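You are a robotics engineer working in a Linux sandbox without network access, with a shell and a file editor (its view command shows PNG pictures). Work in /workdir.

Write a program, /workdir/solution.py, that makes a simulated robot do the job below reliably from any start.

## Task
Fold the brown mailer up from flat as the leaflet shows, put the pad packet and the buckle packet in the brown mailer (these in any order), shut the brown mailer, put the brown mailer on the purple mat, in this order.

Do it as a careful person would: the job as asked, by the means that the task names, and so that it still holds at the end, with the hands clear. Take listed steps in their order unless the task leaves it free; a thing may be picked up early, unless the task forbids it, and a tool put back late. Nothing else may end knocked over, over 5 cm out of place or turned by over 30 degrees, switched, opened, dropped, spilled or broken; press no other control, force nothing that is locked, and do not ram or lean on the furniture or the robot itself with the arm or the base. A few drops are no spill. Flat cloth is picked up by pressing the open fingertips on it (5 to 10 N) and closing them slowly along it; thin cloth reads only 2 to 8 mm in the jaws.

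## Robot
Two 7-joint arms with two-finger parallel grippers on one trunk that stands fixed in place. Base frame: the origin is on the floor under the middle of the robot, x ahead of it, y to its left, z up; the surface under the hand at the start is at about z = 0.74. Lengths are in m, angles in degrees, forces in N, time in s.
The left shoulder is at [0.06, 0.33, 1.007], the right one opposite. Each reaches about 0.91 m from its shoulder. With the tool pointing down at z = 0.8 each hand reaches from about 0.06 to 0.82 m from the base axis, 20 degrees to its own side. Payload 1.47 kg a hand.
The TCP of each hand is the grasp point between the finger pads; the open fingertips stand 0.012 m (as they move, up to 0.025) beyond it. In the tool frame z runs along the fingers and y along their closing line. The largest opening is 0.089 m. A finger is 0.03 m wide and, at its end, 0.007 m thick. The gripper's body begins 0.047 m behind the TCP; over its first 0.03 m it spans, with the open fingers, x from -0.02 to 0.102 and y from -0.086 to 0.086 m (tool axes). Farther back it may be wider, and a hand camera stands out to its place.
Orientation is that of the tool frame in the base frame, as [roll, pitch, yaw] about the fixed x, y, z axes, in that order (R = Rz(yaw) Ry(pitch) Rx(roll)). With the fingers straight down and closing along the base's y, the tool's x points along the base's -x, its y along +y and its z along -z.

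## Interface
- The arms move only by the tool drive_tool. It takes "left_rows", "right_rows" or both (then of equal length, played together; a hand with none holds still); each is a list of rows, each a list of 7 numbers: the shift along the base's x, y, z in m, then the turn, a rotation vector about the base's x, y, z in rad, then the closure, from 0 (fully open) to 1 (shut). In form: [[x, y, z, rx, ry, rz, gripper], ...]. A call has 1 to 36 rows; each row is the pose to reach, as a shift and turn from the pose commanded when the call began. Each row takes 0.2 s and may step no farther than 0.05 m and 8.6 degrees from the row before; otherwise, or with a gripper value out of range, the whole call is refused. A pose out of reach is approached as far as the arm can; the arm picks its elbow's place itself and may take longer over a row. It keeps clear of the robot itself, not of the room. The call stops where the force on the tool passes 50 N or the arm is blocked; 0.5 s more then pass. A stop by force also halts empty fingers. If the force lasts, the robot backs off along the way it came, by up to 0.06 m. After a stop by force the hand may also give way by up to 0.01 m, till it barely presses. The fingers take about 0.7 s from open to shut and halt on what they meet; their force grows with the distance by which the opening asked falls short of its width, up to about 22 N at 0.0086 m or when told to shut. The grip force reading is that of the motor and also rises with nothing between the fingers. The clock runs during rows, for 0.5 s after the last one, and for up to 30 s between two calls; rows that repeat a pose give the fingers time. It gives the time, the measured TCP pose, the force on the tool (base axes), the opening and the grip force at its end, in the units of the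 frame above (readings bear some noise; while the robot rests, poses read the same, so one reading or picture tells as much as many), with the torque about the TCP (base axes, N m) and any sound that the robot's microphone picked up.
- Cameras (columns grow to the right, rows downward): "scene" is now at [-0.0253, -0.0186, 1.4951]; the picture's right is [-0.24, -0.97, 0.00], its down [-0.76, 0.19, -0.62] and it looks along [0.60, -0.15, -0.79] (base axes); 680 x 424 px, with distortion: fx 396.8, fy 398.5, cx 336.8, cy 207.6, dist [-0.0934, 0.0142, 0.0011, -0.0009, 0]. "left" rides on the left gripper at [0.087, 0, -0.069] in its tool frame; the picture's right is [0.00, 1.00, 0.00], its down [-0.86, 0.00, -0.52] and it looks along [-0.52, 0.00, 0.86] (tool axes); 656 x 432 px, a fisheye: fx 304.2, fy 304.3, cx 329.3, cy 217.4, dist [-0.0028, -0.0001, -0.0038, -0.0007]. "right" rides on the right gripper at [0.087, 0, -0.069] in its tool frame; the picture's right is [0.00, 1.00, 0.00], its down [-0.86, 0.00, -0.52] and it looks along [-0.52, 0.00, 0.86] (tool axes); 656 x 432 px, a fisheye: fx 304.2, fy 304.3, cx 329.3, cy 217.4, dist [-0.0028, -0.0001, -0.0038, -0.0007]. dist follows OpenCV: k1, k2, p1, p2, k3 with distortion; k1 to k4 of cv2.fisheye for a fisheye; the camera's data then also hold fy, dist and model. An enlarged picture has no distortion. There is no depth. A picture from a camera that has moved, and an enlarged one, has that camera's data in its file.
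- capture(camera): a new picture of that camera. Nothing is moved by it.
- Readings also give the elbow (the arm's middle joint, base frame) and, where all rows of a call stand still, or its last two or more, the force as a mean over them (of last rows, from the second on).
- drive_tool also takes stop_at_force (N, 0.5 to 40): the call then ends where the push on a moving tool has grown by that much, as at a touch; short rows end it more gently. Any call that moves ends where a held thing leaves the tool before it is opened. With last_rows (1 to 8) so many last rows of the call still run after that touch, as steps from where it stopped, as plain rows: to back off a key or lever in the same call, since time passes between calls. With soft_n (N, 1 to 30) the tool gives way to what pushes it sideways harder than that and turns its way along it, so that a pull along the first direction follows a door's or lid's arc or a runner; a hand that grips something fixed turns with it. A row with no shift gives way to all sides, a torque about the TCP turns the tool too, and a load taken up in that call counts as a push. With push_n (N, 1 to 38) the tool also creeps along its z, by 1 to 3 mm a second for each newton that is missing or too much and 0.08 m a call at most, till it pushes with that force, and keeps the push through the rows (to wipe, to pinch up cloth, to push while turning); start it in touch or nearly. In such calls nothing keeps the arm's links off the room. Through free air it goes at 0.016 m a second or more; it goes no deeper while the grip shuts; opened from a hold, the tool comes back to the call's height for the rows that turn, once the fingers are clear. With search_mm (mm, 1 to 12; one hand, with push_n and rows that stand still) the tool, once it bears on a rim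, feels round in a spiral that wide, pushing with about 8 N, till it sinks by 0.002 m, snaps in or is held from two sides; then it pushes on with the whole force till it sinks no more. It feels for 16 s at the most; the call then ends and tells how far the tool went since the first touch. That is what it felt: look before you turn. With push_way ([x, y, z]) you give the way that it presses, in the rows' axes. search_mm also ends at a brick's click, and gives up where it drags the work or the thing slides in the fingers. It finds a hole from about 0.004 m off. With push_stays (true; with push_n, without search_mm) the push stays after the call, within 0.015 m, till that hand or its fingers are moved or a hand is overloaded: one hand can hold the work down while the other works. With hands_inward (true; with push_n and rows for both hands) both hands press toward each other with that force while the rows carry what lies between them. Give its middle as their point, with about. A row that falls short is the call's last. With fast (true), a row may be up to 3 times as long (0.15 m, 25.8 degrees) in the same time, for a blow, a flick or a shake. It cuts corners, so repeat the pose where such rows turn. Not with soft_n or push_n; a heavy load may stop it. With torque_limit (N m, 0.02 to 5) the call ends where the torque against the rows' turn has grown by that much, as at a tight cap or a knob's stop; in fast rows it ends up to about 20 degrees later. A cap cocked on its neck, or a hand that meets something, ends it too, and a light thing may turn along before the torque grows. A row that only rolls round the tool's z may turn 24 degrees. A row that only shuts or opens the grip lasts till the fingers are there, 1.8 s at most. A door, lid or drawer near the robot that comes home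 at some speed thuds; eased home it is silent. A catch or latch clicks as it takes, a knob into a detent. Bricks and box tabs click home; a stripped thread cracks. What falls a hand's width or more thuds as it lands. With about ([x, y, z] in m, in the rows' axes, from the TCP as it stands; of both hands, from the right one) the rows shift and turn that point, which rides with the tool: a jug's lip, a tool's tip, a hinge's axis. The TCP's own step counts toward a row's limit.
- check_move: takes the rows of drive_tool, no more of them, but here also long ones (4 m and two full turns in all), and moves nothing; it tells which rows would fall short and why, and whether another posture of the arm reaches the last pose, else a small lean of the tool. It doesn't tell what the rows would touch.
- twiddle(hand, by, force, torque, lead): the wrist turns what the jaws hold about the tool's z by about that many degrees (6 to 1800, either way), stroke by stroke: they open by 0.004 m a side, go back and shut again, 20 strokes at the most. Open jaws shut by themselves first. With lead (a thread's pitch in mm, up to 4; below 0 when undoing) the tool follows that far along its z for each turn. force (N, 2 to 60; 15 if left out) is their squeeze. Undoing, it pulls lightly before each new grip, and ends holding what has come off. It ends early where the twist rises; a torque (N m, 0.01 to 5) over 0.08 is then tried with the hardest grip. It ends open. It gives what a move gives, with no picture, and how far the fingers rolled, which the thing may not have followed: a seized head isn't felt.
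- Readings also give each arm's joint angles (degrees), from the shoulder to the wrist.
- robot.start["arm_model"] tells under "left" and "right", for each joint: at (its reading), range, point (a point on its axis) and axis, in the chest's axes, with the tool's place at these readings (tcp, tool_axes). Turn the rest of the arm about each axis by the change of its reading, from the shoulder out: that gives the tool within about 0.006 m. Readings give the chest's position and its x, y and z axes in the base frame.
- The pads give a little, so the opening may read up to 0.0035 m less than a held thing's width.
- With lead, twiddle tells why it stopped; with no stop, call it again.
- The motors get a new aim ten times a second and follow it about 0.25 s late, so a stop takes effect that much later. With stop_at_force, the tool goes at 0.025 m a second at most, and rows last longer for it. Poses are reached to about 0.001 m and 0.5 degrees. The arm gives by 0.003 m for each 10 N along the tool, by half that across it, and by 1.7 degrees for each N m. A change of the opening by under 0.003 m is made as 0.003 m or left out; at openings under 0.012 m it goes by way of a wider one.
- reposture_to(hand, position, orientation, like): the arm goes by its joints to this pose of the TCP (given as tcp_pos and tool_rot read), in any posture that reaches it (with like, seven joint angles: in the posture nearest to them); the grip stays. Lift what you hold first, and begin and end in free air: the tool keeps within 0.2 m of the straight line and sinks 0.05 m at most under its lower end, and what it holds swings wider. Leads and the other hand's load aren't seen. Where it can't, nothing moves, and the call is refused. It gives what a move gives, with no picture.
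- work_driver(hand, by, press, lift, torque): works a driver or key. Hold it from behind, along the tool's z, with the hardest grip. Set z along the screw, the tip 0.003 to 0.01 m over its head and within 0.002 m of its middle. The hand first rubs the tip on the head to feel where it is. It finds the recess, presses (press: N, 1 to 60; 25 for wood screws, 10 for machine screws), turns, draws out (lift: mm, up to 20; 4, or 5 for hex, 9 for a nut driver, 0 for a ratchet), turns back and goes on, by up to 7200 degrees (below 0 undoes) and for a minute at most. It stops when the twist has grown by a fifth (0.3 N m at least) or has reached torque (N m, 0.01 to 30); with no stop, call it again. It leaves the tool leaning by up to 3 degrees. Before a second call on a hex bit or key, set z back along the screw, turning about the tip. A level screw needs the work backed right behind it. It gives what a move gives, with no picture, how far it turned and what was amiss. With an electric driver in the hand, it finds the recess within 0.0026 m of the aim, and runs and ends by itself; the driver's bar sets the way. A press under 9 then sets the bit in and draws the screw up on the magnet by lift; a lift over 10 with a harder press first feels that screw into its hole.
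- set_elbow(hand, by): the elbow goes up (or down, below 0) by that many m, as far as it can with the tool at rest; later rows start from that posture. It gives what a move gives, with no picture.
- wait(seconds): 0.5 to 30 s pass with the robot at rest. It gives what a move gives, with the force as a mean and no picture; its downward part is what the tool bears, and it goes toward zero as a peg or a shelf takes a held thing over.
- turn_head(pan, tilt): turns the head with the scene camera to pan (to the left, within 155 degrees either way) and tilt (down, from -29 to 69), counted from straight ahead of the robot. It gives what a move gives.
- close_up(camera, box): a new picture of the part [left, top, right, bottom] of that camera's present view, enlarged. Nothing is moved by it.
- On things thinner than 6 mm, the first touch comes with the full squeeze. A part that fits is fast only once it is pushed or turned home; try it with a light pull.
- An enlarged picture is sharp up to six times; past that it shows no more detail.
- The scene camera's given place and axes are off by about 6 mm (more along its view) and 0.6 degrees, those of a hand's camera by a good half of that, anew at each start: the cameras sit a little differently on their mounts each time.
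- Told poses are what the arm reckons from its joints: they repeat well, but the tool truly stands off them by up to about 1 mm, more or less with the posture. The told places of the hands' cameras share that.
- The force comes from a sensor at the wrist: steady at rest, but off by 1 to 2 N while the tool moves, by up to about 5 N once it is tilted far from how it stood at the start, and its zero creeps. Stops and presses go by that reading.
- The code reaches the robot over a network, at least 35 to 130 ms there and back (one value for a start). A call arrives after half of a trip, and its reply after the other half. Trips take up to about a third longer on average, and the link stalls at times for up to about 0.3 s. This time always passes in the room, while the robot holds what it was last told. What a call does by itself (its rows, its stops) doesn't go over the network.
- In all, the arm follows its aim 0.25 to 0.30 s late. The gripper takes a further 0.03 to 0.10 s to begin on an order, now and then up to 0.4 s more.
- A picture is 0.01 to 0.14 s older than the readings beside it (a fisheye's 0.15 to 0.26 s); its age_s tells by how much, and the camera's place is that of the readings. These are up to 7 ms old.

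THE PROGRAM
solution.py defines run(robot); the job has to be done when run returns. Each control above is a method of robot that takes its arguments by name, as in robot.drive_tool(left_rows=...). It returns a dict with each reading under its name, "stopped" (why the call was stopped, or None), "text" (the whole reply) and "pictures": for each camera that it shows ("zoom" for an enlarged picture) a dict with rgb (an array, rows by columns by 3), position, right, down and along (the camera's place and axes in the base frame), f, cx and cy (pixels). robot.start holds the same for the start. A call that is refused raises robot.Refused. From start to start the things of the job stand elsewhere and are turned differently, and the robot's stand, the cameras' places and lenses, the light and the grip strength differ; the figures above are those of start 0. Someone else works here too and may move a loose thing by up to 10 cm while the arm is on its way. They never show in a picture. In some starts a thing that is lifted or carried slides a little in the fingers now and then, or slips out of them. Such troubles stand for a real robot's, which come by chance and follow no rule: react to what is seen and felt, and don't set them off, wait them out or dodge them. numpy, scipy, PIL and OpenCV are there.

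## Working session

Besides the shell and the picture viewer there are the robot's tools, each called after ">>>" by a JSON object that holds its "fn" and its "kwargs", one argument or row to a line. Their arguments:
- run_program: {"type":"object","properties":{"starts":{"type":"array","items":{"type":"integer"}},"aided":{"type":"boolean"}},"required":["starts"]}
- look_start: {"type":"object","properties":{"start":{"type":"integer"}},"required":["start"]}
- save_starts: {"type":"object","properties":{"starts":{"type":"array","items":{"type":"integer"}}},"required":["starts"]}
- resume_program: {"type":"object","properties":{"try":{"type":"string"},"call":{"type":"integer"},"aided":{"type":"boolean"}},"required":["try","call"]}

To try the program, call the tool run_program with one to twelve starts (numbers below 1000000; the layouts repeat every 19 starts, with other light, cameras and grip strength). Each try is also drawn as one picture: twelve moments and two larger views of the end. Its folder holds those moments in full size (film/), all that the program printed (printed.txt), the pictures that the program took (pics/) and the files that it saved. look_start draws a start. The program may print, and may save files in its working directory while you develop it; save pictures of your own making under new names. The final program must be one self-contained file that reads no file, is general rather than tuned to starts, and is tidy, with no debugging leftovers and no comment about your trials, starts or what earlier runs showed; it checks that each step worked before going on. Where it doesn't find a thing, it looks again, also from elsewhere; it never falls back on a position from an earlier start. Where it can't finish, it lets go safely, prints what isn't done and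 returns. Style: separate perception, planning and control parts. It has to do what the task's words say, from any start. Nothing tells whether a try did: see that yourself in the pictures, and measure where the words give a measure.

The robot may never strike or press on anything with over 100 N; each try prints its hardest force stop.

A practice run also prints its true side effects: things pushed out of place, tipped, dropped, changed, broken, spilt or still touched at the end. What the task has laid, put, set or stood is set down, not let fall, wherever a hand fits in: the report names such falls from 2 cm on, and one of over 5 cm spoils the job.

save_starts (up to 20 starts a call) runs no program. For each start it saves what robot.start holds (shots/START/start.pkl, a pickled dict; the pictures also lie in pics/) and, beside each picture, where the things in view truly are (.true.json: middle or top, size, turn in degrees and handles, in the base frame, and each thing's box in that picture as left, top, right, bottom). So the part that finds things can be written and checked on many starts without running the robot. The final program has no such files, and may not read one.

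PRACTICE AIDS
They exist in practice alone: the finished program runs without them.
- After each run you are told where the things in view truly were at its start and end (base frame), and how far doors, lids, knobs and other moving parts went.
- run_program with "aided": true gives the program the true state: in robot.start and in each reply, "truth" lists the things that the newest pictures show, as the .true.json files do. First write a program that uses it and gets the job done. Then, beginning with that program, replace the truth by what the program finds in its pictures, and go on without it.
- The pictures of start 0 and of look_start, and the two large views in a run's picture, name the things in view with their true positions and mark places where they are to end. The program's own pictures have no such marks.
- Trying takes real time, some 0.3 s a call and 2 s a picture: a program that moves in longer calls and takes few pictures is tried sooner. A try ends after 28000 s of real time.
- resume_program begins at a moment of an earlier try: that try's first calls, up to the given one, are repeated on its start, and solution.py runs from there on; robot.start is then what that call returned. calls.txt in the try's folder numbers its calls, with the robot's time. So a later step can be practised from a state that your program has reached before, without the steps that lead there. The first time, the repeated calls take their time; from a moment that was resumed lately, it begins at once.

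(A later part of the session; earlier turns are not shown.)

```bash
cd /workdir && cat src/c_planning.py
```

```text
# ================================================================================================
# Planning
# ================================================================================================

FULL_GAP = 88.9
SHOULDER = {side: np.array([330.0 * side, 60, 267]) for side in HAND}
MIRROR = np.diag([-1.0, 1, 1])


class Pose(namedtuple("Pose", "tip axes gap")):
    """A hand: the point between its fingertips, its tool axes and the opening of its jaws."""

    def __new__(cls, tip, axes, gap=0):
        return super().__new__(cls, np.array(tip, float), axes, float(gap))

    def but(self, x=None, y=None, z=None, gap=None):
        tip = [old if new is None else new for old, new in zip(self.tip, (x, y, z))]
        return Pose(tip, self.axes, self.gap if gap is None else gap)

    def moved(self, x=0, y=0, z=0):
        return Pose(self.tip + (x, y, z), self.axes, self.gap)

    def backed(self, distance):
        """Drawn back along the fingers."""
        return self.moved(*-distance * self.axes[:, 2])

    def toward(self, other, share):
        rotation = Rotation.from_rotvec(share * turn_between(self.axes, other.axes)).as_matrix()
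        return Pose(self.tip + share * (other.tip - self.tip), rotation @ self.axes,
                    self.gap + share * (other.gap - self.gap))

    def angle_to(self, other):
        return np.degrees(np.linalg.norm(turn_between(self.axes, other.axes)))

    def on(self, side):
        """This pose of the right hand, as it is for the hand of the given side."""
        if side == RIGHT:
            return self
        return Pose(MIRROR @ self.tip, MIRROR @ self.axes * (1, -1, 1), self.gap)

    def out_of(self, place):
        return Pose(place.outward(self.tip), place.axes @ self.axes, self.gap)

    def into(self, place):
        return Pose(place.inward(self.tip), place.axes.T @ self.axes, self.gap)


def on_side(side, path):
    return [pose.on(side) for pose in path]


def aim(camera, toward=0, lean=0):
    """Tool axes with the fingers down, the camera at one azimuth and a lean toward another."""
    return turn(heading(toward + 90), lean) @ turn(Z, camera) @ np.diag([1.0, -1, -1])


def bearing(side, point):
    return azimuth(point - SHOULDER[side])


def reach_to(side, points):
    return np.linalg.norm((points - SHOULDER[side])[..., :2], axis=-1)


def elbow_out(side, pose):
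    """Joint angles like those of an upright hand at this bench pose, with the elbow outward."""
    roll = side * wrap(bearing(side, pose.tip) - azimuth(pose.axes[:, 0]))
    return -50, 25, 80, 125, -25, 55, min(roll + 20, 160)


TUCK_POSTURE = (-112, -18, 110, 121, 80, 83, 53)
WING_POSTURE = (-120, -35, 115, 125, 90, 95, -138)
LEANING_POSTURE = (-35, 25, 62, 143, -55, 30, -100)
WIDE_POSTURE = (-84, 68, 98, 144, -66, 50, -102)  # keeps a holding wrist from lining up straight
ASIDE = Pose((255, -20, 260), aim(-120))
OUT_OF_VIEW = Pose((430, 350, 250), aim(-150))
CALIBRATION_POSES = (Pose((140, 0, 120), aim(-115)), Pose((140, 125, 120), aim(65)))


def finger_reach(axes, way, gap=0):
    """How far the fingertips stand out from the point between them, along a way."""
    x, y, z = axes.T @ way
    return 12 * abs(x) + (6 + gap / 2) * abs(y) + 3 * np.hypot(x, z) - 3 * z


def pad_at(point, axes, gap, facing):
    """The pose in which the pad that faces the given way has its lower edge at a point."""
    closing = axes[:, 1] * np.sign(axes[:, 1] @ facing)
    return Pose(np.asarray(point) + closing * gap / 2, axes, gap)


def pads_at(first, second, camera):
    """The pose in which the lower edges of the two pads are at two points."""
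    apart = np.subtract(second, first)
    y = unit(apart)
    x = unit(heading(camera) - y * (heading(camera) @ y))
    y = y * -np.sign(np.cross(x, y)[2])
    return Pose(first + apart / 2, np.stack([x, y, np.cross(x, y)], 1), np.linalg.norm(apart))


class Flap(namedtuple("Flap", "hinge flat folding")):
    """A panel that runs from `hinge` along `flat` when unfolded and turns toward `folding`."""

    def along(self, angle):
        return self.flat * cosd(angle) + self.folding * sind(angle)

    def point(self, radius, angle, behind=HALF_CARD):
        return self.hinge + radius * self.along(angle) - behind * self.along(angle + 90)

    def pushed(self, axes, radius, angle):
        """Shut fingers against the panel's outer face."""
        behind = HALF_CARD + finger_reach(axes, self.along(angle + 90))
        return Pose(self.point(radius, angle, behind), axes)


class Peel:
    """Lifting a flap off the table by the friction of one pad on the flap's free edge.

    Each of the `bites`, a small lift with a given force on the edge, leaves the edge a little
    higher on the pad. A lift to `crack` with the force `push` then breaks the fresh crease, while
    the pad moves in by `give` to follow a flap that bends.
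    """

    GAP, LEAN = 60, 7

    def __init__(self, hinge, outward, length, camera, bites, crack, push, give):
        self.flap = Flap(np.array([*hinge, HALF_CARD]), outward, Z)
        self.length, self.camera = length, camera
        self.bites, self.crack, self.push, self.give = bites, crack, push, give

    def axes(self, angle):
        x = turn(np.cross(self.flap.flat, Z), angle) @ heading(self.camera)
        z = -self.flap.along(90 - self.LEAN)
        z = unit(z - x * (x @ z))
        return np.stack([x, np.cross(z, x), z], 1)

    def at(self, inset, angle):
        """The pad `inset` inside the flap's edge, with the flap at an angle."""
        point = self.flap.point(self.length - inset, angle)
        return pad_at(point, self.axes(angle), self.GAP, -self.flap.flat)

    def on_table(self, inset):
        return self.at(inset, 0).moved(z=-1.5)

    def under(self, angle, overlap, inset):
        """The flap's edge resting `overlap` up the pad."""
        pose = self.at(0, angle)
        return pose.moved(*(overlap * pose.axes[:, 2] - inset * self.flap.flat))

    def hover(self, height=100):
        return self.at(-5, 0).moved(z=height)

    def meet(self, inset):
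        return [self.hover(2)] + [self.on_table(v) for v in (-5, -5, 0, inset, inset)]

    def bite(self, inset, angle):
        shares = (0.15, 0.3, 0.45, 0.6, 0.8, 1, 1, 1, 1, 1, 1, 0.7, 0.5, 0.3)
        more = self.give * (angle - 12) / 17
        return ([self.on_table(inset)] * 2 + [self.at(inset + more * s, angle * s) for s in shares]
                + [self.at(inset / 2, angle * 0.15), self.at(-4, angle * 0.1), self.at(-5, 1)]
                + [self.on_table(v) for v in (-5, -4, 0, inset, inset)])

    def lift(self, inset, quarter):
        return [self.at(inset + self.give * share / 4, self.crack * (quarter + share) / 4)
                for share in (0.25, 0.5, 0.75, 1)]

    def lower(self, inset):
        insets = *(inset * np.array([1, 1, 0.9, 0.8, 0.6, 0.3, 0])), -5
        angles = self.crack * np.array([1, 1, 0.8, 0.6, 0.45, 0.3, 0.25, 0.2])
        return [self.at(v, a) for v, a in zip(insets, angles)]

    def engage(self, inset):
        return [self.under(3.5, 6, -6)] + [self.under(4, 6, inset)] * 2

    def raise_to(self, end, inset):
        return [self.under(a, 6 + max(0, a - 32) / 5, inset * cosd(a))
                for a in (4, *np.linspace(4, end, 22))]


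# --- Moving the blank ---------------------------------------------------------------------------

NOTCH, NOTCH_ANGLE = np.array([132, 53, 0]), 24
SMALL_TURN = 15


def work_place(mat, free_depth, table_front):
    """Where the blank is folded: squarely before the robot, clear of mat and leaflet.

    On a far table its front wall overhangs well, so that no pad catches on the table's edge.
    """
    y = min(USUAL_PLACE.y, free_depth - 282)
    if table_front > 320:
        y = np.clip(y, table_front + 66, table_front + 88)
    return Place(min(0, mat.x - MAT_SIZE[0] / 2 - 235), y, 0)


def tray_place(free_depth):
    """With its lid up the tray needs less room, and can stand where the arms are not cramped."""
    return Place(0, min(USUAL_PLACE.y, free_depth - 205), 0)


def turning_point(goal, free_depth, table_front):
    """Where the blank has room to turn about its centre."""
    y = min(max(goal.y + BLANK_CENTRE[1], table_front + 170), free_depth - BLANK_RADIUS - 20)
    return np.array([goal.x - 10, y, 0])


def notch_pose(side, place, diagonal, play):
    """Shut fingers that bear lightly on the table, in the notch between an ear and a side flap."""
    x_way = side * np.sign(cosd(place.yaw + diagonal * NOTCH_ANGLE))
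    signs = np.array([x_way, x_way * diagonal, 0])
    corner = place.outward(signs * NOTCH)
    lean = np.interp(reach_to(side, corner), (630, 760), (0, 28))
    axes = aim(-90 - 35 * side, bearing(side, corner) + 180, lean)
    tip = corner + (finger_reach(axes, -Z) - 0.9) * Z
    for way in (place.axes * signs).T[:2]:
        tip += way * (finger_reach(axes, -way) + play)
    return Pose(tip, axes)


def drag_stroke(start, pivot, goal):
    """Paths for two fingers that cage the blank by opposite notches and slide it to the goal.

    A large turn is made about the pivot, and only as far as the arms get without crossing.
    """
    wanted = wrap(goal.yaw - start.yaw)

    def rate(diagonal):
        first = wrap(start.yaw + diagonal * NOTCH_ANGLE, 180)
        last = np.clip(first + wanted, -72, 72)
        return abs(first) > 72, abs(first + wanted - last), max(abs(first), abs(last))

    diagonal = min((1, -1), key=rate)
    left_over = rate(diagonal)[1]
    centre = start.outward(BLANK_CENTRE)
    yaw = start.yaw + wanted - np.sign(wanted) * left_over
    stops = [(*centre, start.yaw)]
    if abs(wanted) > SMALL_TURN:
        stops += [(*pivot, start.yaw), (*pivot, yaw)]
    if not left_over:
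        stops += [(*goal.outward(BLANK_CENTRE), yaw)]
    places = [start]
    for a, b in zip(stops, stops[1:]):
        count = 2 + int(np.abs(np.subtract(b, a) / (19, 19, 1, 4)).max())
        places += [Place(*(stop[:3] - turn(Z, stop[3]) @ BLANK_CENTRE)[:2], stop[3])
                   for stop in np.linspace(a, b, count)]
    paths = {}
    for side in HAND:
        come, leave = ([notch_pose(side, place, diagonal, 22).moved(z=z) for z in (30, 0)]
                       for place in (start, places[-1]))
        paths[side] = come + [notch_pose(side, p, diagonal, 2) for p in places] + leave[::-1]
    return paths


def drag_route(start, pivot, goal):
    """The points that the blank's centre passes."""
    stops = [start.outward(BLANK_CENTRE), goal.outward(BLANK_CENTRE)]
    if abs(wrap(goal.yaw - start.yaw)) > SMALL_TURN:
        stops.insert(1, pivot)
    return np.concatenate([np.linspace(a, b, 12) for a, b in zip(stops, stops[1:])])


def clearance(points, route):
    """How far points are from all that the blank may sweep along a route."""
    return np.linalg.norm(points[..., None, :2] - route[:, :2], axis=-1).min(-1) - BLANK_RADIUS


# --- Folding the tray ---------------------------------------------------------------------------

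FRONT_HOLD = Pose((12, 24, 3), aim(-23, 157, 52), 30)
BACK_HOLD = Pose((-10, -8, 3), aim(-80, 180, 35))
FLAP_HOLD = Pose((-170, 0, 3), aim(0, 180, 40), 70)
FRONT_PINCH = Pose((25, -51.5, 28), aim(180))
FLOOR_HOLD = Pose((-45, -3, 3), aim(-70, 200, 28))
FRONT_PEEL = Peel((29, -51.5), -Y, 57, camera=0, bites=[(12, 11)], crack=40, push=10, give=0)
BACK_PEEL = Peel((95, 51.5), Y, 145.1, camera=-19.5, bites=[(20, 6.5), (24, 5.5), (27, 5.5)],
                 crack=40, push=4.2, give=3)
SIDE_PEEL = {side: Peel((88.2 * side, -27), side * X, 119.3, camera=-90, bites=[(14, 5)],
                        crack=44, push=4, give=4) for side in HAND}
ROLL_SHAPES = {"flat": (0, 0, 0), "cracked": (10, 7, 1), "sagging": (45, 8, 3),
               "bent": (47, 52, 8), "sprung": (51, 44, 63), "rolled": (90, 85, 95)}


def roll_folds(side, shape):
    return {f"{HAND[side]} {name}": angle
            for name, angle in zip(("wall", "crest", "liner"), ROLL_SHAPES[shape])}


def wall(way, x):
    """The front (-1) or back (+1) wall, at one point of its crease."""
    return Flap(np.array([x, 51.5 * way, HALF_CARD]), way * Y, Z)


def front_crease():
    """Paths that overbend the front wall, so that it springs back upright, and that leave it."""
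    peel = FRONT_PEEL
    bend = ([peel.at(-5, 2)] + [peel.under(a, 6 + a / 30, 6 * cosd(a)) for a in range(8, 90, 8)]
            + [peel.at(10, a) for a in range(100, 165, 8)])
    leave = [peel.at(10, a) for a in (145, 125, 105, 85, 75)] + [peel.at(10, 75).moved(60, 0, 70)]
    return [[pose.moved(x=35) for pose in path] for path in (bend, leave)]


def back_release():
    peel = BACK_PEEL
    return ([peel.under(a, 18, 0) for a in range(85, 30, -10)]
            + [peel.under(35, 18, -20), peel.under(35, -50, -20)])


def back_crease(start, end=178):
    """Paths that lift the back wall by the lid's wing, overbend it and leave it."""
    def by_wing(angle, radius=132, x=98):
        return wall(1, x).pushed(aim(0, 0, 15), radius, angle)

    def by_wall(angle, radius=48, x=10):
        return wall(1, x).pushed(aim(0, 90, 12), radius, angle)

    crossing = [by_wall(126, 110, 50), by_wall(128, 50)]
    bend = ([by_wing(start, 190), by_wing(start - 6, 160)]
            + [by_wing(a) for a in np.linspace(start + 9, 125, 9)] + crossing
            + [by_wall(a) for a in np.linspace(136, end, 12)])
    leave = crossing[::-1] + [by_wing(a) for a in range(120, 79, -10)] + [by_wing(76, 160, 190)]
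    return bend, leave


def ear_crease(side, way):
    """Paths to the front (-1) or back (+1) ear of a side, to overbend it and to leave it."""
    ear = Flap(np.array([84.9, 51.5 * way, 20]), X, -way * Y)
    towards, leans = ((5, -38), (46, 40)) if way > 0 else ((-35, -15), (35, 35))

    def pushing(angle):
        axes = aim(-104 - 4 * way, *(np.interp(angle, (0, 90), v) for v in (towards, leans)))
        return ear.pushed(axes, np.interp(angle, (0, 80, 120, 170), (38, 30, 28, 36)), angle)

    behind = pushing(-55).but(x=104, y=113 * way)
    if way > 0:
        come = [behind.but(175, -20, 110), behind.but(x=175, z=60), behind.but(x=150), behind]
    else:
        come = [behind.but(z=85), behind]
    bend = [pushing(a) for a in np.linspace(-35, 164, 12)]
    leave = [pushing(a) for a in (140, 110, 85, 70)] + [pushing(65).moved(60, -8 - 7 * way, 65)]
    return [on_side(side, path) for path in (come, bend, leave)]


def roll_over(side):
    """Paths that bend the raised side flap over the ears and that leave it."""
    def pushing(x, z, gap=32):
        return pad_at((x, -20, z), aim(-90), gap, -X).on(side)

    bend = [pushing(60, 97, 40), pushing(52, 88), pushing(48, 76), pushing(47, 66), pushing(47, 59)]
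    return bend, [pushing(47, 64), pushing(50, 80), pushing(55, 100), pushing(70, 135)]


def roll_gather(side):
    """Raise a bent side flap, with one finger over its liner and the other behind its wall."""
    pads = ((120, 135, 165, 120), (150, 112, 192, 80), (144, 82, 186, 48), (131, 79, 173, 45),
            (118, 78, 160, 44), (108, 76, 150, 42), (98, 74, 140, 40), (88, 73, 130, 40),
            (77, 73, 120, 41), (66, 71, 110, 43), (56, 67, 100, 45), (48, 60, 93, 46),
            (46, 54, 92, 46))
    return on_side(side, [pads_at((a, -20, b), (c, -20, d), -90) for a, b, c, d in pads])


def roll_home(side):
    """Sweep the liner down against the outer wall, ending with both pinched."""
    path = [pad_at((46, -20, 48), aim(-90, 0, 2), 46, X)]
    for angle, radius, outer in ((115, 42, 90), (125, 44, 90), (135, 46, 91), (145, 46, 92),
                                 (153, 45, 92), (160, 43, 92), (166, 41, 92), (171, 39, 92),
                                 (176, 37, 91)):
        x, z = 81.5 - radius * sind(angle), 60 + radius * cosd(angle)
        path.append(pad_at((x, -20, z), aim(-90), outer - x, X))
    return on_side(side, path + [WALL_PINCH.but(gap=gap) for gap in (8, 0, 0, 0)])


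def back_nudge(side, angle):
    """Path to push the back wall up to an angle, by the lid's wing."""
    path = [wall(1, 112).pushed(aim(-90, 10, 40), 120, a)
            for a in (*np.linspace(64, angle, 5), angle, angle, angle - 9, angle - 17)]
    come, leave = ([pose.but(x=165, y=0), pose.but(x=165)] for pose in (path[0], path[-1]))
    return on_side(side, come + path + leave[::-1])


def front_nudge(side, angle):
    path = [wall(-1, 60).pushed(aim(-90, -60, 20), 45, a)
            for a in (*np.linspace(55, angle, 5), angle, angle, 84, 70)]
    leave = [path[-1].but(z=90), path[-1].but(x=170, z=120)]
    return on_side(side, [path[0].but(z=90)] + path + leave)


WALL_PINCH = Pose((84.9, -20, 24), aim(-90))
WALL_GRIP = Pose((84.9, -18, 26), aim(-90, -90, 22))
CREST_PRESS = Pose((81, -20, 60), aim(-90))

# --- Handling the packets -----------------------------------------------------------------------

GRASP_LEAN, CARRYING_HEIGHT = 13, 24
SWING_X = -290  # so far from the tray the hand's camera can swing round
LANE_Y = -25  # so far forward the hand passes clear of the upright lid
PACKET_BERTH = {"pad": (-26, 4, 7), "buckle": (39, 4, -13)}  # x, y, tilt from the side wall


class Grasp(namedtuple("Grasp", "camera lean width")):
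    """A way to hold a packet: the camera's azimuth, the lean toward it, the width in the jaws."""

    @property
    def opening(self):
        return min(self.width + 26, FULL_GAP)

    def pose(self, x, y):
        axes = aim(self.camera, self.camera, self.lean)
        return Pose((x, y, finger_reach(axes, -Z) + 2.5), axes)

    def strain(self, x, y):
        """Below 1 where the left arm's length and wrist allow this grasp at a spot."""
        tip, axes, _ = self.pose(x, y)
        back = SHOULDER[LEFT] - tip + 300 * Z
        wrist = tip - 272 * axes[:, 2] + 76 * unit(back - axes[:, 2] * (back @ axes[:, 2]))
        return max(np.linalg.norm(wrist - SHOULDER[LEFT]) / 615,
                   abs(wrap(self.camera - bearing(LEFT, tip))) / 145)

    def crowding(self, x, y, tall, low):
        """Below 1 where there is room for the camera, knuckles and wrist, and for the fingers."""
        tip, axes, _ = self.pose(x, y)
        hand = [(95, 0, -108), (0, 70, -75), (0, -70, -75), (-45, 0, -125)]
        fingers = [(a, b * (self.opening / 2 + 4), 0) for a in (-10, 0, 10) for b in (-1, 1)]
        return max(needed / (cdist(tip + parts @ axes.T, points).min() + 0.1)
                   for needed, parts, points in ((45, hand, tall), (11, fingers, low)))


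def choose_grasp(name, place, tall, low):
    """The grasp with which a packet can go into the tray, or else one that gets at it.

    `tall` are points that the hand must keep clear of, `low` points that the fingers must.
    """
    length, width, _ = PACKET_SIZE[name]
    options = [Grasp(place.yaw + swing, lean, size)
               for size, swings in ((width, (0, 180)), (length, (90, 270)))
               for lean in (GRASP_LEAN, -10, -25, -38)
               for swing in sorted(swings, key=lambda s: abs(wrap(place.yaw + s - 40)))]
    return min(options, key=lambda grasp: max(
        grasp.strain(place.x, place.y), grasp.crowding(place.x, place.y, tall, low), 1))


def footprint(name, place):
    """Points all over a packet's base."""
    length, width, _ = PACKET_SIZE[name]
    shares = np.linspace(-0.5, 0.5, 9)
    return place.outward([(a * length, b * width, 0) for a in shares for b in shares])


def parking_spot(packet, others, route, table_corners):
    """The nearest spot in easy reach of the left hand that is clear of blank and packets."""
    low, high = table_corners + [[55], [-55]]
    x, y = np.mgrid[low[0]:high[0]:10, low[1]:high[1]:10]
    spots = np.stack([x.ravel(), y.ravel(), np.zeros(x.size)], 1)
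    lack = np.maximum(55 - clearance(spots, route), 0)
    lack += np.maximum(abs(reach_to(LEFT, spots) - 500) - 110, 0)
    for other in others:
        lack += np.maximum(120 - np.linalg.norm(spots - other, axis=1), 0)
    return spots[np.argmin(50 * lack + np.linalg.norm(spots - packet, axis=1))]


def into_tray(name, start, grasp):
    """Path, in the mailer's frame, that takes a held packet from `start` to over its berth."""
    (x, y, tilt), lean = PACKET_BERTH[name], grasp.lean
    gate = np.array([SWING_X, LANE_Y, start.tip[2]])
    path = [start.but(x=min(start.tip[0], SWING_X))]
    cameras = np.linspace(wrap(azimuth(start.axes[:, 0]) - 90) + 90, -45, 6)
    path += [Pose(tip, aim(camera, camera, lean))
             for tip, camera in zip(np.linspace(path[0].tip, gate, 6), cameras)]
    path.append(Pose(gate + 100 * X, aim(-70, -70, lean)))
    axes = turn(Y, tilt) @ aim(-90, -90, lean)
    berth = Pose((x, y, 2 * HALF_CARD + finger_reach(axes, -Z, grasp.width + 8) + 1.5), axes)
    over = [berth.but(-140, LANE_Y, 86), berth.but(y=LANE_Y, z=86), berth.but(y=0, z=74)]
    return path + over, berth


# --- Shutting and carrying ----------------------------------------------------------------------

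LID = Flap(np.array([-40, 51.5, 58.3]), Z, -Y)
LID_LENGTH = 99.8
CREST_HOLD = pad_at((86.5, 0, 60), aim(-90, 0, 35), 20, X)
SIDE_LOOK = Pose((160, 30, 35), aim(-90, 0, 35))


def tuck_crease(start):
    """Paths that pinch the tuck flap from the right, overbend it and leave it."""
    def holding(angle, gap=2):
        fold = turn(X, angle)
        return Pose((0, 51.5, 158.1) + fold @ (55, 0, 27),
                    fold @ aim(0, 0, np.interp(angle, (0, 110), (60, 84))), gap)

    come = [holding(0, 70).moved(90, 0, 50), holding(start, 70).backed(100)]
    come += [holding(start, gap) for gap in (70, 12, 2, 2, 2)]
    bend = [holding(a) for a in np.linspace(start + 8, 128, 16)]
    leave = [holding(a) for a in (115, 100, 85, 75)] + [holding(75, 24)] * 2
    return come, bend, leave + [leave[-1].moved(x=120)]


def wing_crease(side):
    """Paths to a wing of the upright lid, to overbend it and to leave it."""
    wing = Flap(np.array([77, 51.5, 112]), X, -Y)

    def pushing(angle):
        toward = np.interp(angle, (0, 140), (15, -42))
        radius = np.interp(angle, (45, 105), (42, 38))
        return wing.pushed(aim(toward + 175, toward, 68), radius, angle)

    behind = pushing(-15)
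    come = [behind.but(185, 20, 130), behind.but(x=165), behind]
    leave = [pushing(a) for a in (140, 115, 90, 70)] + [pushing(70).moved(75, -15, 20)]
    return [on_side(side, p) for p in (come, [pushing(a) for a in range(0, 166, 15)], leave)]


def lid_shutting():
    """Paths on which one finger pulls the lid down while the other steers the tuck flap in."""
    def steering(lid, tuck, on_lid, on_tuck):
        flap = Flap(LID.point(LID_LENGTH, lid, 0), Z, -Y)
        return pads_at(LID.point(on_lid, lid), flap.point(on_tuck, lid + tuck), 0)

    def pressing(lid, on_lid, y, z):
        return pads_at(LID.point(on_lid, lid), (LID.hinge[0], y, z), 0)

    steer = [steering(*row) for row in (
        (-6, 66, 96, 44), (0, 72, 94, 44), (7, 72, 92, 44), (14, 72, 88, 44), (20, 72, 84, 44),
        (28, 74, 76, 42), (35, 78, 68, 40), (40, 88, 62, 38), (44, 98, 58, 36), (48, 108, 56, 35),
        (51, 116, 55, 34), (51, 118, 55, 34), (51, 118, 55, 34))]
    enter = [steering(*row) for row in (
        (54, 119, 55, 33), (57, 119, 55, 32), (60, 117, 55, 31), (64, 112, 55, 28),
        (67, 106, 55, 25))] + [pressing(70, 56, -49, 73), pressing(75, 57, -54, 73)]
    press = [pressing(*row) for row in (
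        (81, 58, -56, 70), (86, 59, -56, 67), (90, 60, -56, 64), (93, 60, -56, 63),
        (95, 60, -56, 62.5))]
    come = [steer[0].but(-170, 0, 200), steer[0].but(x=-130, z=220), steer[0].but(z=220)]
    leave = [press[-1].but(z=175), press[-1].but(x=-170, z=175)]
    return come, steer, enter, press, leave


def clamp(squeeze, lean, lift=0):
    """Both hands against the shut mailer's ends. The left one leans back to reach farther."""
    poses = {}
    for side, axes, gap in ((LEFT, aim(-60, -150, lean), 0), (RIGHT, aim(180, 0, 20), 56)):
        end = Flap(np.array([88.2 * side, 0, HALF_CARD]), Z, -side * X)
        poses[side] = end.pushed(axes, 34, 0).moved(-side * squeeze, 0, lift).but(gap=gap)
    return poses


def carrying_lean(place):
    return np.interp(reach_to(LEFT, place.origin), (530, 930), (20, 55))


def spot_on_mat(mat):
    """The mat's middle, or a little short of it where the left arm would be at full stretch."""
    away = (mat.origin - SHOULDER[LEFT])[:2]
    short = np.clip(np.linalg.norm(away) - 940, 0, 18)
    return Place(*(mat.origin[:2] - short * unit(away * (0.6, 1))), mat.yaw)
```

```bash
cd /workdir && cat src/d_control.py src/a_geometry.py; cat dev/wrap.py
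```

```text
# ================================================================================================
# Control
# ================================================================================================

class Hitch(Exception):
    """A step went wrong in a way that a new try may mend."""


class GiveUp(Exception):
    """The job cannot be finished."""


def fingertip_length(gap):
    """From the TCP to the fingertips, which reach farther as the jaws shut."""
    return np.sqrt(55.0 ** 2 - (gap / 2 - 9) ** 2) - 29.9


def tcp_of(pose):
    """A bench pose as the robot takes it: the TCP's position and axes in the base frame."""
    return to_base(pose.tip - fingertip_length(pose.gap) * pose.axes[:, 2]), BENCH_AXES @ pose.axes


class Arms:
    """Moves both hands through poses given in `frame`."""

    def __init__(self, robot):
        self.robot, self.reading, self.frame = robot, robot.start, BENCH
        self.aims = {side: self._measured(side, self.gap(side)) for side in HAND}
        self.zero = {side: np.zeros(3) for side in HAND}

    def _measured(self, side, gap):
        angles = self.reading[f"{HAND[side]}_tool_rot"]
        axes = BENCH_AXES.T @ Rotation.from_euler("xyz", angles, degrees=True).as_matrix()
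        tcp = to_bench(self.reading[f"{HAND[side]}_tcp_pos"])
        return Pose(tcp + fingertip_length(gap) * axes[:, 2], axes, gap)

    def gap(self, side):
        return 1000 * self.reading[f"{HAND[side]}_finger_gap"]

    def on_wall(self, side):
        """Whether the jaws hold three layers of card."""
        return 7.5 < self.gap(side) < 12

    def aimed(self, side):
        return self.aims[side].into(self.frame)

    def relaxed(self, side):
        """The pose at which the hand would stand as it does but press on nothing."""
        return self._measured(side, self.aims[side].gap).into(self.frame)

    def force(self, side):
        push = np.array(self.reading[f"{HAND[side]}_ft_force"]) - self.zero[side]
        return push @ BENCH_AXES @ self.frame.axes

    def tare(self, side):
        self.zero[side] = np.array(self.reading[f"{HAND[side]}_ft_force"])

    def heard(self, sound):
        return re.search(f"heard.*{sound}", self.reading["text"]) is not None

    def wait(self, seconds):
        self.reading = self.robot.wait(seconds=seconds)

    def follow(self, side, path, **manner):
        return self.move({side: path}, **manner)

    def probe(self, paths):
        """Move where the fingers should meet nothing, and stop if they do."""
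        if self.move(paths, step=5, stop_at_force=8):
            raise Hitch("a finger came down on something")

    def move(self, paths, step=35, swing=8, holding=False, **options):
        """Play paths, by side, together. Tells whether a touch (stop_at_force) ended them."""
        rows = self._rows(paths, step, swing)
        while rows:
            count = 1
            while count < min(len(rows), 36) and all(
                    self.aims[side].angle_to(pose) < 170 for side, pose in rows[count].items()):
                count += 1
            self.reading = self.robot.drive_tool(**options, **{
                f"{HAND[side]}_rows": [self._row(side, row[side]) for row in rows[:count]]
                for side in paths})
            why = self.reading["stopped"]
            if not why and "out of reach" not in self.reading["text"]:
                self.aims.update(rows[count - 1])
                rows = rows[count:]
                continue
            at_row = re.search(r"row (\d+)", why or "")
            done = min(int(at_row.group(1)), count) if at_row else count
            self._resume_from(rows[:done])
            if not why:
                if max(np.linalg.norm(self.aims[s].tip - rows[done - 1][s].tip) for s in paths) > 12:
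                    raise Hitch("a pose is out of reach")
                rows = rows[done:]
            elif "left the tool" in why:
                if holding:
                    raise Hitch("the load slipped from the fingers")
                rows = rows[done - 1:]
            elif "stop_at_force" in options:
                return True
            else:
                raise Hitch(why)
        return False

    def _rows(self, paths, step, swing):
        """The paths as bench poses, with as many in between as the steps' limits call for."""
        rows, last = [], {side: self.aims[side] for side in paths}
        for index in range(max(map(len, paths.values()))):
            goal = {side: path[min(index, len(path) - 1)].out_of(self.frame)
                    for side, path in paths.items()}
            count = int(np.ceil(max(
                max(np.linalg.norm(pose.tip - last[side].tip) / step, 1,
                    pose.angle_to(last[side]) / swing, abs(pose.gap - last[side].gap) / 25)
                for side, pose in goal.items()) - 1e-6))
            rows += [{side: last[side].toward(goal[side], (k + 1) / count) for side in paths}
                     for k in range(count)]
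            last = goal
        return rows

    def _row(self, side, pose):
        (start, start_axes), (end, end_axes) = tcp_of(self.aims[side]), tcp_of(pose)
        closure = np.clip(1 - pose.gap / FULL_GAP, 0, 1)
        return np.r_[end - start, turn_between(start_axes, end_axes), closure].tolist()

    def _resume_from(self, rows):
        """After a call that fell short, take over the pose that the robot now holds."""
        for side, pose in rows[-1].items():
            measured = self._measured(side, pose.gap)
            if "row's line" in self.reading["text"]:
                line = [self.aims[side]] + [row[side] for row in rows]
                measured = min((a.toward(b, s) for a, b in zip(line, line[1:])
                                for s in np.linspace(0, 1, 21)),
                               key=lambda p: np.linalg.norm(p.tip - measured.tip))
            self.aims[side] = measured

    def repose(self, side, pose, posture=None, frame=None):
        """Go through free air by the joints, into a known posture. The jaws stay as they are."""
        pose = pose.out_of(frame or self.frame).but(gap=self.aims[side].gap)
        position, axes = tcp_of(pose)
        try:
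            self.reading = self.robot.reposture_to(
                hand=HAND[side], position=position.tolist(),
                orientation=Rotation.from_matrix(axes).as_euler("xyz", degrees=True).tolist(),
                like=[float(angle) for angle in posture or elbow_out(side, pose)])
        except self.robot.Refused as refusal:
            raise Hitch(str(refusal)) from refusal
        self.aims[side] = self._measured(side, pose.gap) if self.reading["stopped"] else pose
        if self.reading["stopped"]:
            raise Hitch(self.reading["stopped"])

    def stand_aside(self, *sides):
        """Wait beside the mailer, or out of the head's view if it is not before the robot."""
        if self.frame.near(USUAL_PLACE, 130, 45):
            self._wait_at(sides, ASIDE, self.frame._replace(yaw=0))
        else:
            self.clear_view(*sides)

    def clear_view(self, *sides):
        self._wait_at(sides, OUT_OF_VIEW, BENCH)

    def _wait_at(self, sides, pose, frame):
        """A change of posture swings the hand about, so the hand first rises along a line."""
        for side in sides:
            here, there = self.aims[side], pose.on(side).out_of(frame)
            if np.linalg.norm(there.tip - here.tip) > 10:
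                if here.tip[2] < 230:
                    with suppress(Hitch):
                        self.follow(side, [here.but(*there.tip).into(self.frame)], step=45)
                self.repose(side, there, WIDE_POSTURE, BENCH)

    def retreat(self, side):
        """Open a hand where it is, draw it back and stand it aside."""
        if self.aimed(side).tip[2] < 150:
            eased = self.relaxed(side).but(gap=np.clip(self.gap(side) + 12, 25, FULL_GAP))
            with suppress(Hitch):
                self.follow(side, [eased] * 3 + [eased.backed(90)])
        self.stand_aside(side)

    def press(self, side, pose, force):
        """Come down on a point from above and bear on it, without pushing it sideways."""
        touching = pose.moved(z=finger_reach(pose.axes, -Z, pose.gap))
        self.tare(side)
        self.follow(side, [touching.moved(z=z) for z in (25, 6, 1, -3)])
        for _ in range(3):
            felt = self.force(side)
            deeper = np.clip((force - felt[2]) / 2.2, -3, 5)
            if abs(deeper) < 1 and np.linalg.norm(felt[:2]) < 2:
                break
            yielding = felt[:2] / 2 * (1 + deeper / max(felt[2] / 2.2, 2))
            self.follow(side, [self.aimed(side).moved(*yielding, -deeper)] * 2)

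    def lift(self, side, height):
        eased = self.aimed(side).but(*self.relaxed(side).tip)
        self.follow(side, [eased, eased.moved(z=4), eased.but(z=max(height, eased.tip[2] + 4))])

    def crack(self, side, peel):
        """Break the crease of a flap that lies flat, which leaves its edge off the table."""
        self.follow(side, [peel.hover(50), peel.hover(8)])
        self.tare(side)
        inset = peel.bites[0][1] - 1.6
        self.follow(side, peel.meet(inset), step=8)
        for angle, push in peel.bites:
            inset += np.clip((push - self.force(side) @ peel.flap.flat) / 1.6, -2, 4)
            self.follow(side, peel.bite(inset, angle))
        inset += min(0, peel.push / 1.6 - self.force(side) @ peel.flap.flat / 1.8)
        for quarter in range(4):
            self.follow(side, peel.lift(inset, quarter))
            push = self.force(side) @ peel.flap.along(peel.crack * (quarter + 1) / 4)
            if push < 1:
                self.lift(side, 100)
                raise Hitch("the pad lost the flap's edge")
            inset += peel.give / 4 + np.clip((peel.push - push) / 2, -1.5, 2.5)
        self.follow(side, peel.lower(inset), step=10)

    def raise_flap(self, side, peel, angle):
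        """Get a pad well under the edge of a cracked flap and carry the flap up."""
        self.follow(side, peel.engage(3))
        inset = 3 + np.clip((peel.push - self.force(side) @ peel.flap.flat) / 2, -1.5, 2.5)
        self.follow(side, peel.raise_to(angle, inset))

    def crease(self, side, bend, leave, seconds):
        """Overbend a panel and hold it there, so that the card takes a set."""
        self.follow(side, bend)
        self.wait(seconds)
        self.follow(side, leave)


"""Fold a roll-end mailer, pack two packets in it, shut it and put it on the purple mat.

The file has five parts: geometry, perception, planning, control and the job.
Lengths are in mm, angles in degrees, forces in N. The bench frame has x to the robot's right,
y ahead and z up from the table. The mailer's frame has its origin under the middle of its
floor and y toward its lid. A side is -1 for left and +1 for right.
"""
import re
from collections import namedtuple
from contextlib import suppress

import cv2
import numpy as np
from scipy import ndimage
from scipy.optimize import least_squares
from scipy.spatial.distance import cdist
from scipy.spatial.transform import Rotation

# ================================================================================================
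# Geometry
# ================================================================================================

X, Y, Z = np.eye(3)
LEFT, RIGHT = -1, 1
HAND = {LEFT: "left", RIGHT: "right"}
BENCH_AXES = np.array([[0.0, 1, 0], [-1, 0, 0], [0, 0, 1]])
BENCH_ORIGIN = np.array([0, 0, 0.74])


def cosd(angle):
    return np.cos(np.radians(angle))


def sind(angle):
    return np.sin(np.radians(angle))


def wrap(angle, period=360):
    return (angle + period / 2) % period - period / 2


def azimuth(vector):
    return np.degrees(np.arctan2(vector[1], vector[0]))


def heading(angle):
    return np.array([cosd(angle), sind(angle), 0])


def unit(vector):
    return vector / np.linalg.norm(vector, axis=-1, keepdims=True)


def turn(axis, angle):
    """Rotation matrix about a unit axis."""
    return cv2.Rodrigues(np.radians(angle) * np.asarray(axis, float))[0]


def turn_between(start, end):
    """Rotation vector, in radians, from one orientation to another."""
    return Rotation.from_matrix(end @ start.T).as_rotvec()


def to_bench(point):
    return BENCH_AXES.T @ (np.asarray(point) - BENCH_ORIGIN) * 1000


def to_base(point):
    return BENCH_ORIGIN + BENCH_AXES @ point / 1000


class Place(namedtuple("Place", "x y yaw")):
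    """Where a thing stands on the bench, and the frame that goes with it."""

    @property
    def origin(self):
        return np.array([self.x, self.y, 0])

    @property
    def axes(self):
        return turn(Z, self.yaw)

    def outward(self, points):
        """Own coordinates to bench coordinates."""
        return np.asarray(points) @ self.axes.T + self.origin

    def inward(self, points):
        """Bench coordinates to own coordinates."""
        return (np.asarray(points) - self.origin) @ self.axes

    def near(self, other, distance, angle):
        return (np.linalg.norm(self.origin - other.origin) < distance
                and abs(wrap(self.yaw - other.yaw)) < angle)


BENCH, USUAL_PLACE = Place(0, 0, 0), Place(0, 460, 0)

HALF_CARD = 1.5
Panel = namedtuple("Panel", "parent hinge outward outline")


def die_cut():
    """The panels of the flat blank. Each hangs on its parent by a crease through `hinge`."""
    def both_halves(half):
        return half + [(-x, y) for x, y in reversed(half)]

    panels = {
        "floor": Panel(None, None, None, both_halves([(88.2, -51.5), (88.2, 51.5)])),
        "front": Panel("floor", (0, -51.5), -Y, both_halves(
            [(4, -98.5), (9, -102), (11, -108.5), (85, -108.5), (85, -51.5)])),
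        "back": Panel("floor", (0, 51.5), Y, both_halves([(85, 51.5), (85, 108.3)])),
        "lid": Panel("back", (0, 108.3), Y, both_halves([(77, 108.3), (77, 208.1)])),
        "tuck": Panel("lid", (0, 208.1), Y, both_halves(
            [(72.5, 208.1), (72.5, 240), (70, 250), (62.5, 257.5), (52.5, 260)])),
    }
    right_half = {
        "front ear": ("front", [(84.9, -55), (132, -55), (132, -92), (108, -106.3),
                                (84.9, -106.5)]),
        "back ear": ("back", [(84.9, 55), (132, 55), (132, 92), (108, 106.3), (84.9, 106.5)]),
        "wall": ("floor", [(88.2, -53), (145.3, -53), (145.3, 53), (88.2, 53)]),
        "crest": ("{} wall", [(145.3, -49.5), (152, -49.5), (152, 49.5), (145.3, 49.5)]),
        "liner": ("{} crest", [(152, -49.3), (207.5, -46), (207.5, 46), (152, 49.3)]),
        "wing": ("lid", [(77, 111.5), (87, 113), (96, 118), (106, 127), (116, 140), (125, 154),
                         (125, 186), (77, 203)]),
    }
    for side, word in HAND.items():
        for name, (parent, outline) in right_half.items():
            outline = [(side * x, y) for x, y in outline]
            panels[f"{word} {name}"] = Panel(parent.format(word), outline[0], side * X, outline)
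    return panels


PANELS = die_cut()
BLANK_CENTRE, BLANK_RADIUS = np.array([0, 42.5, 0]), 226
MAT_SIZE, MAT_HEIGHT = (220, 170), 2
PACKET_SIZE = {"pad": (75, 48, 17), "buckle": (60, 40, 16)}


class Mailer(namedtuple("Mailer", "place folds")):
    """The mailer's place and the angles of its creases, by panel name."""

    def folded(self, folds):
        return Mailer(self.place, {**self.folds, **folds})

    def transforms(self):
        """For each panel, the rotation and shift that take the flat blank to the bench."""
        frames = {"floor": (self.place.axes, self.place.origin)}
        for name, panel in PANELS.items():
            if panel.parent:
                fold = turn((panel.outward[1], -panel.outward[0], 0), self.folds.get(name, 0))
                hinge = np.array([*panel.hinge, HALF_CARD])
                axes, shift = frames[panel.parent]
                frames[name] = axes @ fold, axes @ (hinge - fold @ hinge) + shift
        return tuple(np.array(part) for part in zip(*frames.values()))




# ---------------- dev wrapper ----------------
import pickle as _pk, time as _t, traceback as _tb, sys as _sys
CFG=dict(stop=None,verbose=1,resume=None,tries=4,truth=False,hook=None)
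def log(*a):
    with open('log.txt','a') as f: print(*a,file=f)
TN={'front wall':'front','back wall':'back','lid':'lid','tuck flap':'tuck'}
for _w in ('left','right'):
    TN.update({f'{_w} outer wall':f'{_w} wall',f'{_w} wall top':f'{_w} crest',f'{_w} inner wall':f'{_w} liner',f'{_w} lid wing':f'{_w} wing',f'{_w} front ear':f'{_w} front ear',f'{_w} back ear':f'{_w} back ear'})
def short(n): return ''.join(w[0] for w in n.split()).upper()+('g' if 'wing' in n else '') if ' ' in n else n[:4]
def v3(v): return ','.join('%.1f'%a for a in v)
def tplace(t):
    p=to_bench(t.get('centre',t.get('top'))); return Place(p[0],p[1],wrap(t['yaw']+90))
def true_mailer(T):
    if 'brown mailer' not in T: return None
    c=tplace(T['brown mailer']); folds={v:T['brown mailer '+k]['now'] for k,v in TN.items() if 'brown mailer '+k in T}
    ax=[T['brown mailer '+k]['axis'] for k in ('front wall','back wall','left outer wall','right outer wall','lid','tuck flap') if 'brown mailer '+k in T]
    yaw=c.yaw+np.mean([0]+[wrap(azimuth(a)-c.yaw,90) for a in ax])
    piv={'front wall':(0,-51.5,0),'back wall':(0,51.5,0),'left outer wall':(-88.2,0,0),'right outer wall':(88.2,0,0)}
    o=np.mean([c.origin]+[to_bench(T['brown mailer '+k]['pivot'])-turn(Z,yaw)@v for k,v in piv.items() if 'brown mailer '+k in T],0)
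    return Mailer(Place(o[0],o[1],yaw),folds)
class Spy:
    def __init__(s,r): s.r=r; s.n=0; s.start=r.start; s.Refused=r.Refused; s.T={t['name']:t for t in r.start.get('truth') or []}; s.all=dict(s.T); s.seen={}; s.time=0; s.job=None
    def __getattr__(s,name):
        def f(**k):
            r=getattr(s.r,name)(**k); s.n+=1; s.time=r.get('time',s.time)
            if r.get('truth'): s.T={t['name']:t for t in r['truth']}; s.all.update(s.T)
            ex=[l[:170] for l in r['text'].split('\n') if not l.startswith(('left_','right_','chest','head','truth','time','right j','left j','stops so'))]
            if name in('drive_tool','reposture_to','wait'):
                o=''; m=true_mailer(s.T)
                if m:
                    ch={n:a for n,a in m.folds.items() if abs(a-s.seen.get(n,0))>1.5}; s.seen.update(ch)
                    o=' '.join('%s=%.0f'%(short(n),a) for n,a in ch.items())
                    if not m.place.near(s.seen.get('P',BENCH),1.5,.7): s.seen['P']=m.place; o+=' box '+v3(m.place)
                    if s.T['brown mailer']['tilt']>1: o+=' tilt %d'%s.T['brown mailer']['tilt']
                for n in ('pad packet','buckle packet','purple mat'):
                    if n in s.T and not tplace(s.T[n]).near(s.seen.get(n,BENCH),2,3): s.seen[n]=tplace(s.T[n]); o+=' %s %s z%.0f t%s'%(n[:3],v3(s.seen[n]),to_bench(s.T[n].get('centre',s.T[n].get('top')))[2],s.T[n].get('tilt'))
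                hs=[h for h in HAND.values() if h+'_rows' in k or k.get('hand')==h]
                fr=_sys._getframe(1); names=[]
                while fr:
                    if fr.f_code.co_name not in('move','follow','<lambda>','run','attempt','f','<module>','both'): names.append(fr.f_code.co_name)
                    if fr.f_code.co_name=='attempt': break
                    fr=fr.f_back
                with open('moves.txt','a') as fo: print('#%d'%s.n,'<'.join(names[:2]),' '.join('%s %s g%.1f F%s J%s'%(h[0],v3(s.job.arms.frame.inward(to_bench(r[h+'_tcp_pos'])+fingertip_length(r[h+'_finger_gap']*1000)*(BENCH_AXES.T@Rotation.from_euler('xyz',r[h+'_tool_rot'],degrees=True).as_matrix()[:,2]))),r[h+'_finger_gap']*1000,v3(np.array(r[h+'_ft_force'])@BENCH_AXES),','.join('%.0f'%a for a in r[h+'_joint angles'])) for h in hs),'|',o,file=fo)
                if ex and not (names[0]=='lift' and 'left the tool' in ex[0]): log('  #%d'%s.n,names[:2],ex)
            return r
        return f
def run(robot):
    spy=Spy(robot); job=Job(spy); spy.job=job; E=job.eyes; t0=_t.time()
    def dump(tag,**k): _pk.dump(dict(place=tuple(E.mailer.place),folds=E.mailer.folds,mounts=E.mounts,T=spy.T,all=spy.all,step=job.steps[0][0],**k),open('%03d_%s.pkl'%(spy.n,tag),'wb'))
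    def after(name,fn):
        old=getattr(E,name)
        def f(*a,**k): r=old(*a,**k); fn(r,*a); return r
        setattr(E,name,f)
    def err(tag):
        m=true_mailer(spy.T); p=E.mailer.place
        log('  #%d %s'%(spy.n,tag),'err '+v3((p.x-m.place.x,p.y-m.place.y,wrap(p.yaw-m.place.yaw))) if m else v3(p))
    after('view',lambda v,*a:dump(v.camera,pic=v.picture)); after('zoom',lambda v,*a:dump('zoom',pic=v.picture))
    after('find_mailer',lambda r,*a:err('find %s'%(r and v3(r)))); after('calibrate',lambda r,*a:err('calib %s'%r))
    after('read_lid',lambda r,*a:log('  #%d lid'%spy.n,r,true_mailer(spy.all) and true_mailer(spy.all).folds['lid']))
    oldtrack=E.track
    def track(*a):
        r=oldtrack(*a); err(('track' if r else 'TRACK FAIL')+' %.3f'%E.evidence.misfit(E.mailer)); return r
    E.track=track
    oldread=E.read
    def read(options,*a):
        c=oldread(options,*a); m=true_mailer(spy.all)
        log('  #%d read'%spy.n,c,{short(n):round(m.folds.get(n,999)) for n in options[c]} if m else list(options[c])[0])
        if CFG['truth']:
            c=min(options,key=lambda k:sum(abs(a-m.folds.get(n,a))*(.1 if 'ear' in n else 1) for n,a in options[k].items())+1e-3*(k!=c)); E.assume(options[c])
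        return c
    E.read=read
    oldfm=fit_mailer
    def fitm(v,*a,**k):
        r=oldfm(v,*a,**k)
        if len(v)>1: log('  #%d seen %.2f'%(spy.n,r[1]))
        return r
    globals()['fit_mailer']=fitm
    oldfit=fit_packet
    def fitp(view,name,*a,**k):
        p,c=oldfit(view,name,*a,**k); t=spy.T.get(name+' packet'); t=t and tplace(t)
        log('  #%d packet %s %s %.2f'%(spy.n,name,view.camera,c),'err '+v3((p.x-t.x,p.y-t.y,wrap(p.yaw-t.yaw,180))) if t else v3(p)); return p,c
    globals()['fit_packet']=fitp
    oldinit=Hitch.__init__
    def hinit(s,*a): oldinit(s,*a); log('  #%d HITCH'%spy.n,*a)
    Hitch.__init__=hinit
    try:
        if CFG['resume']:
            R=CFG['resume']; E.mailer=Mailer(Place(*R['place']),R['folds']); E.mounts={k:np.array(v) for k,v in R['mounts'].items()}; job.route=E.mailer.place.outward(BLANK_CENTRE)[None]
            job.arms.frame=E.mailer.place; job.arms.aims={s:Pose(a,np.array(b),g) for s,(a,b,g) in R['aims'].items()}
            job.holds={k:globals()[v] for k,v in R.get('holds',[R['holder']] if R.get('holder') else [])}; job.steps=job.steps[[w for w,_ in job.steps].index(R['what']):]; E.survey(); job.shapes=R.get('shapes',job.shapes); job.tray_place=Place(*R.get('tray',(0,456,0))); job.work_place=Place(*R.get('work',R['place'])); job.mat=E.plan.mat()
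        if CFG['hook']: CFG['hook'](job,spy)
        while job.steps:
            what,step=job.steps[0]
            with open('states.txt','a') as f: print(repr(dict(n=spy.n,what=what,shapes=job.shapes,work=[float(v) for v in job.work_place or (0,456,0)],tray=[float(v) for v in job.tray_place or (0,456,0)],place=[float(v) for v in E.mailer.place],folds={k:float(v) for k,v in E.mailer.folds.items()},mounts={k:v.tolist() for k,v in E.mounts.items()},aims={s:(p.tip.tolist(),p.axes.tolist(),p.gap) for s,p in job.arms.aims.items()},holds=[(sd,[k for k,v in globals().items() if v is h][0]) for sd,h in job.holds.items()])),file=f)
            if what==CFG['stop']: break
            log('#%d t=%.0f real=%.0f %s'%(spy.n,spy.time,_t.time()-t0,what))
            job.attempt(step,CFG['tries']); job.steps.pop(0)
        log('#%d t=%.0f real=%.0f END'%(spy.n,spy.time,_t.time()-t0))
    except GiveUp as e: log('GIVEUP',e)
    except Exception: log(' | '.join(l.strip()[-110:] for l in _tb.format_exc().split('\n')[3:] if l.strip().startswith('File') or not l.startswith(' ')))
```

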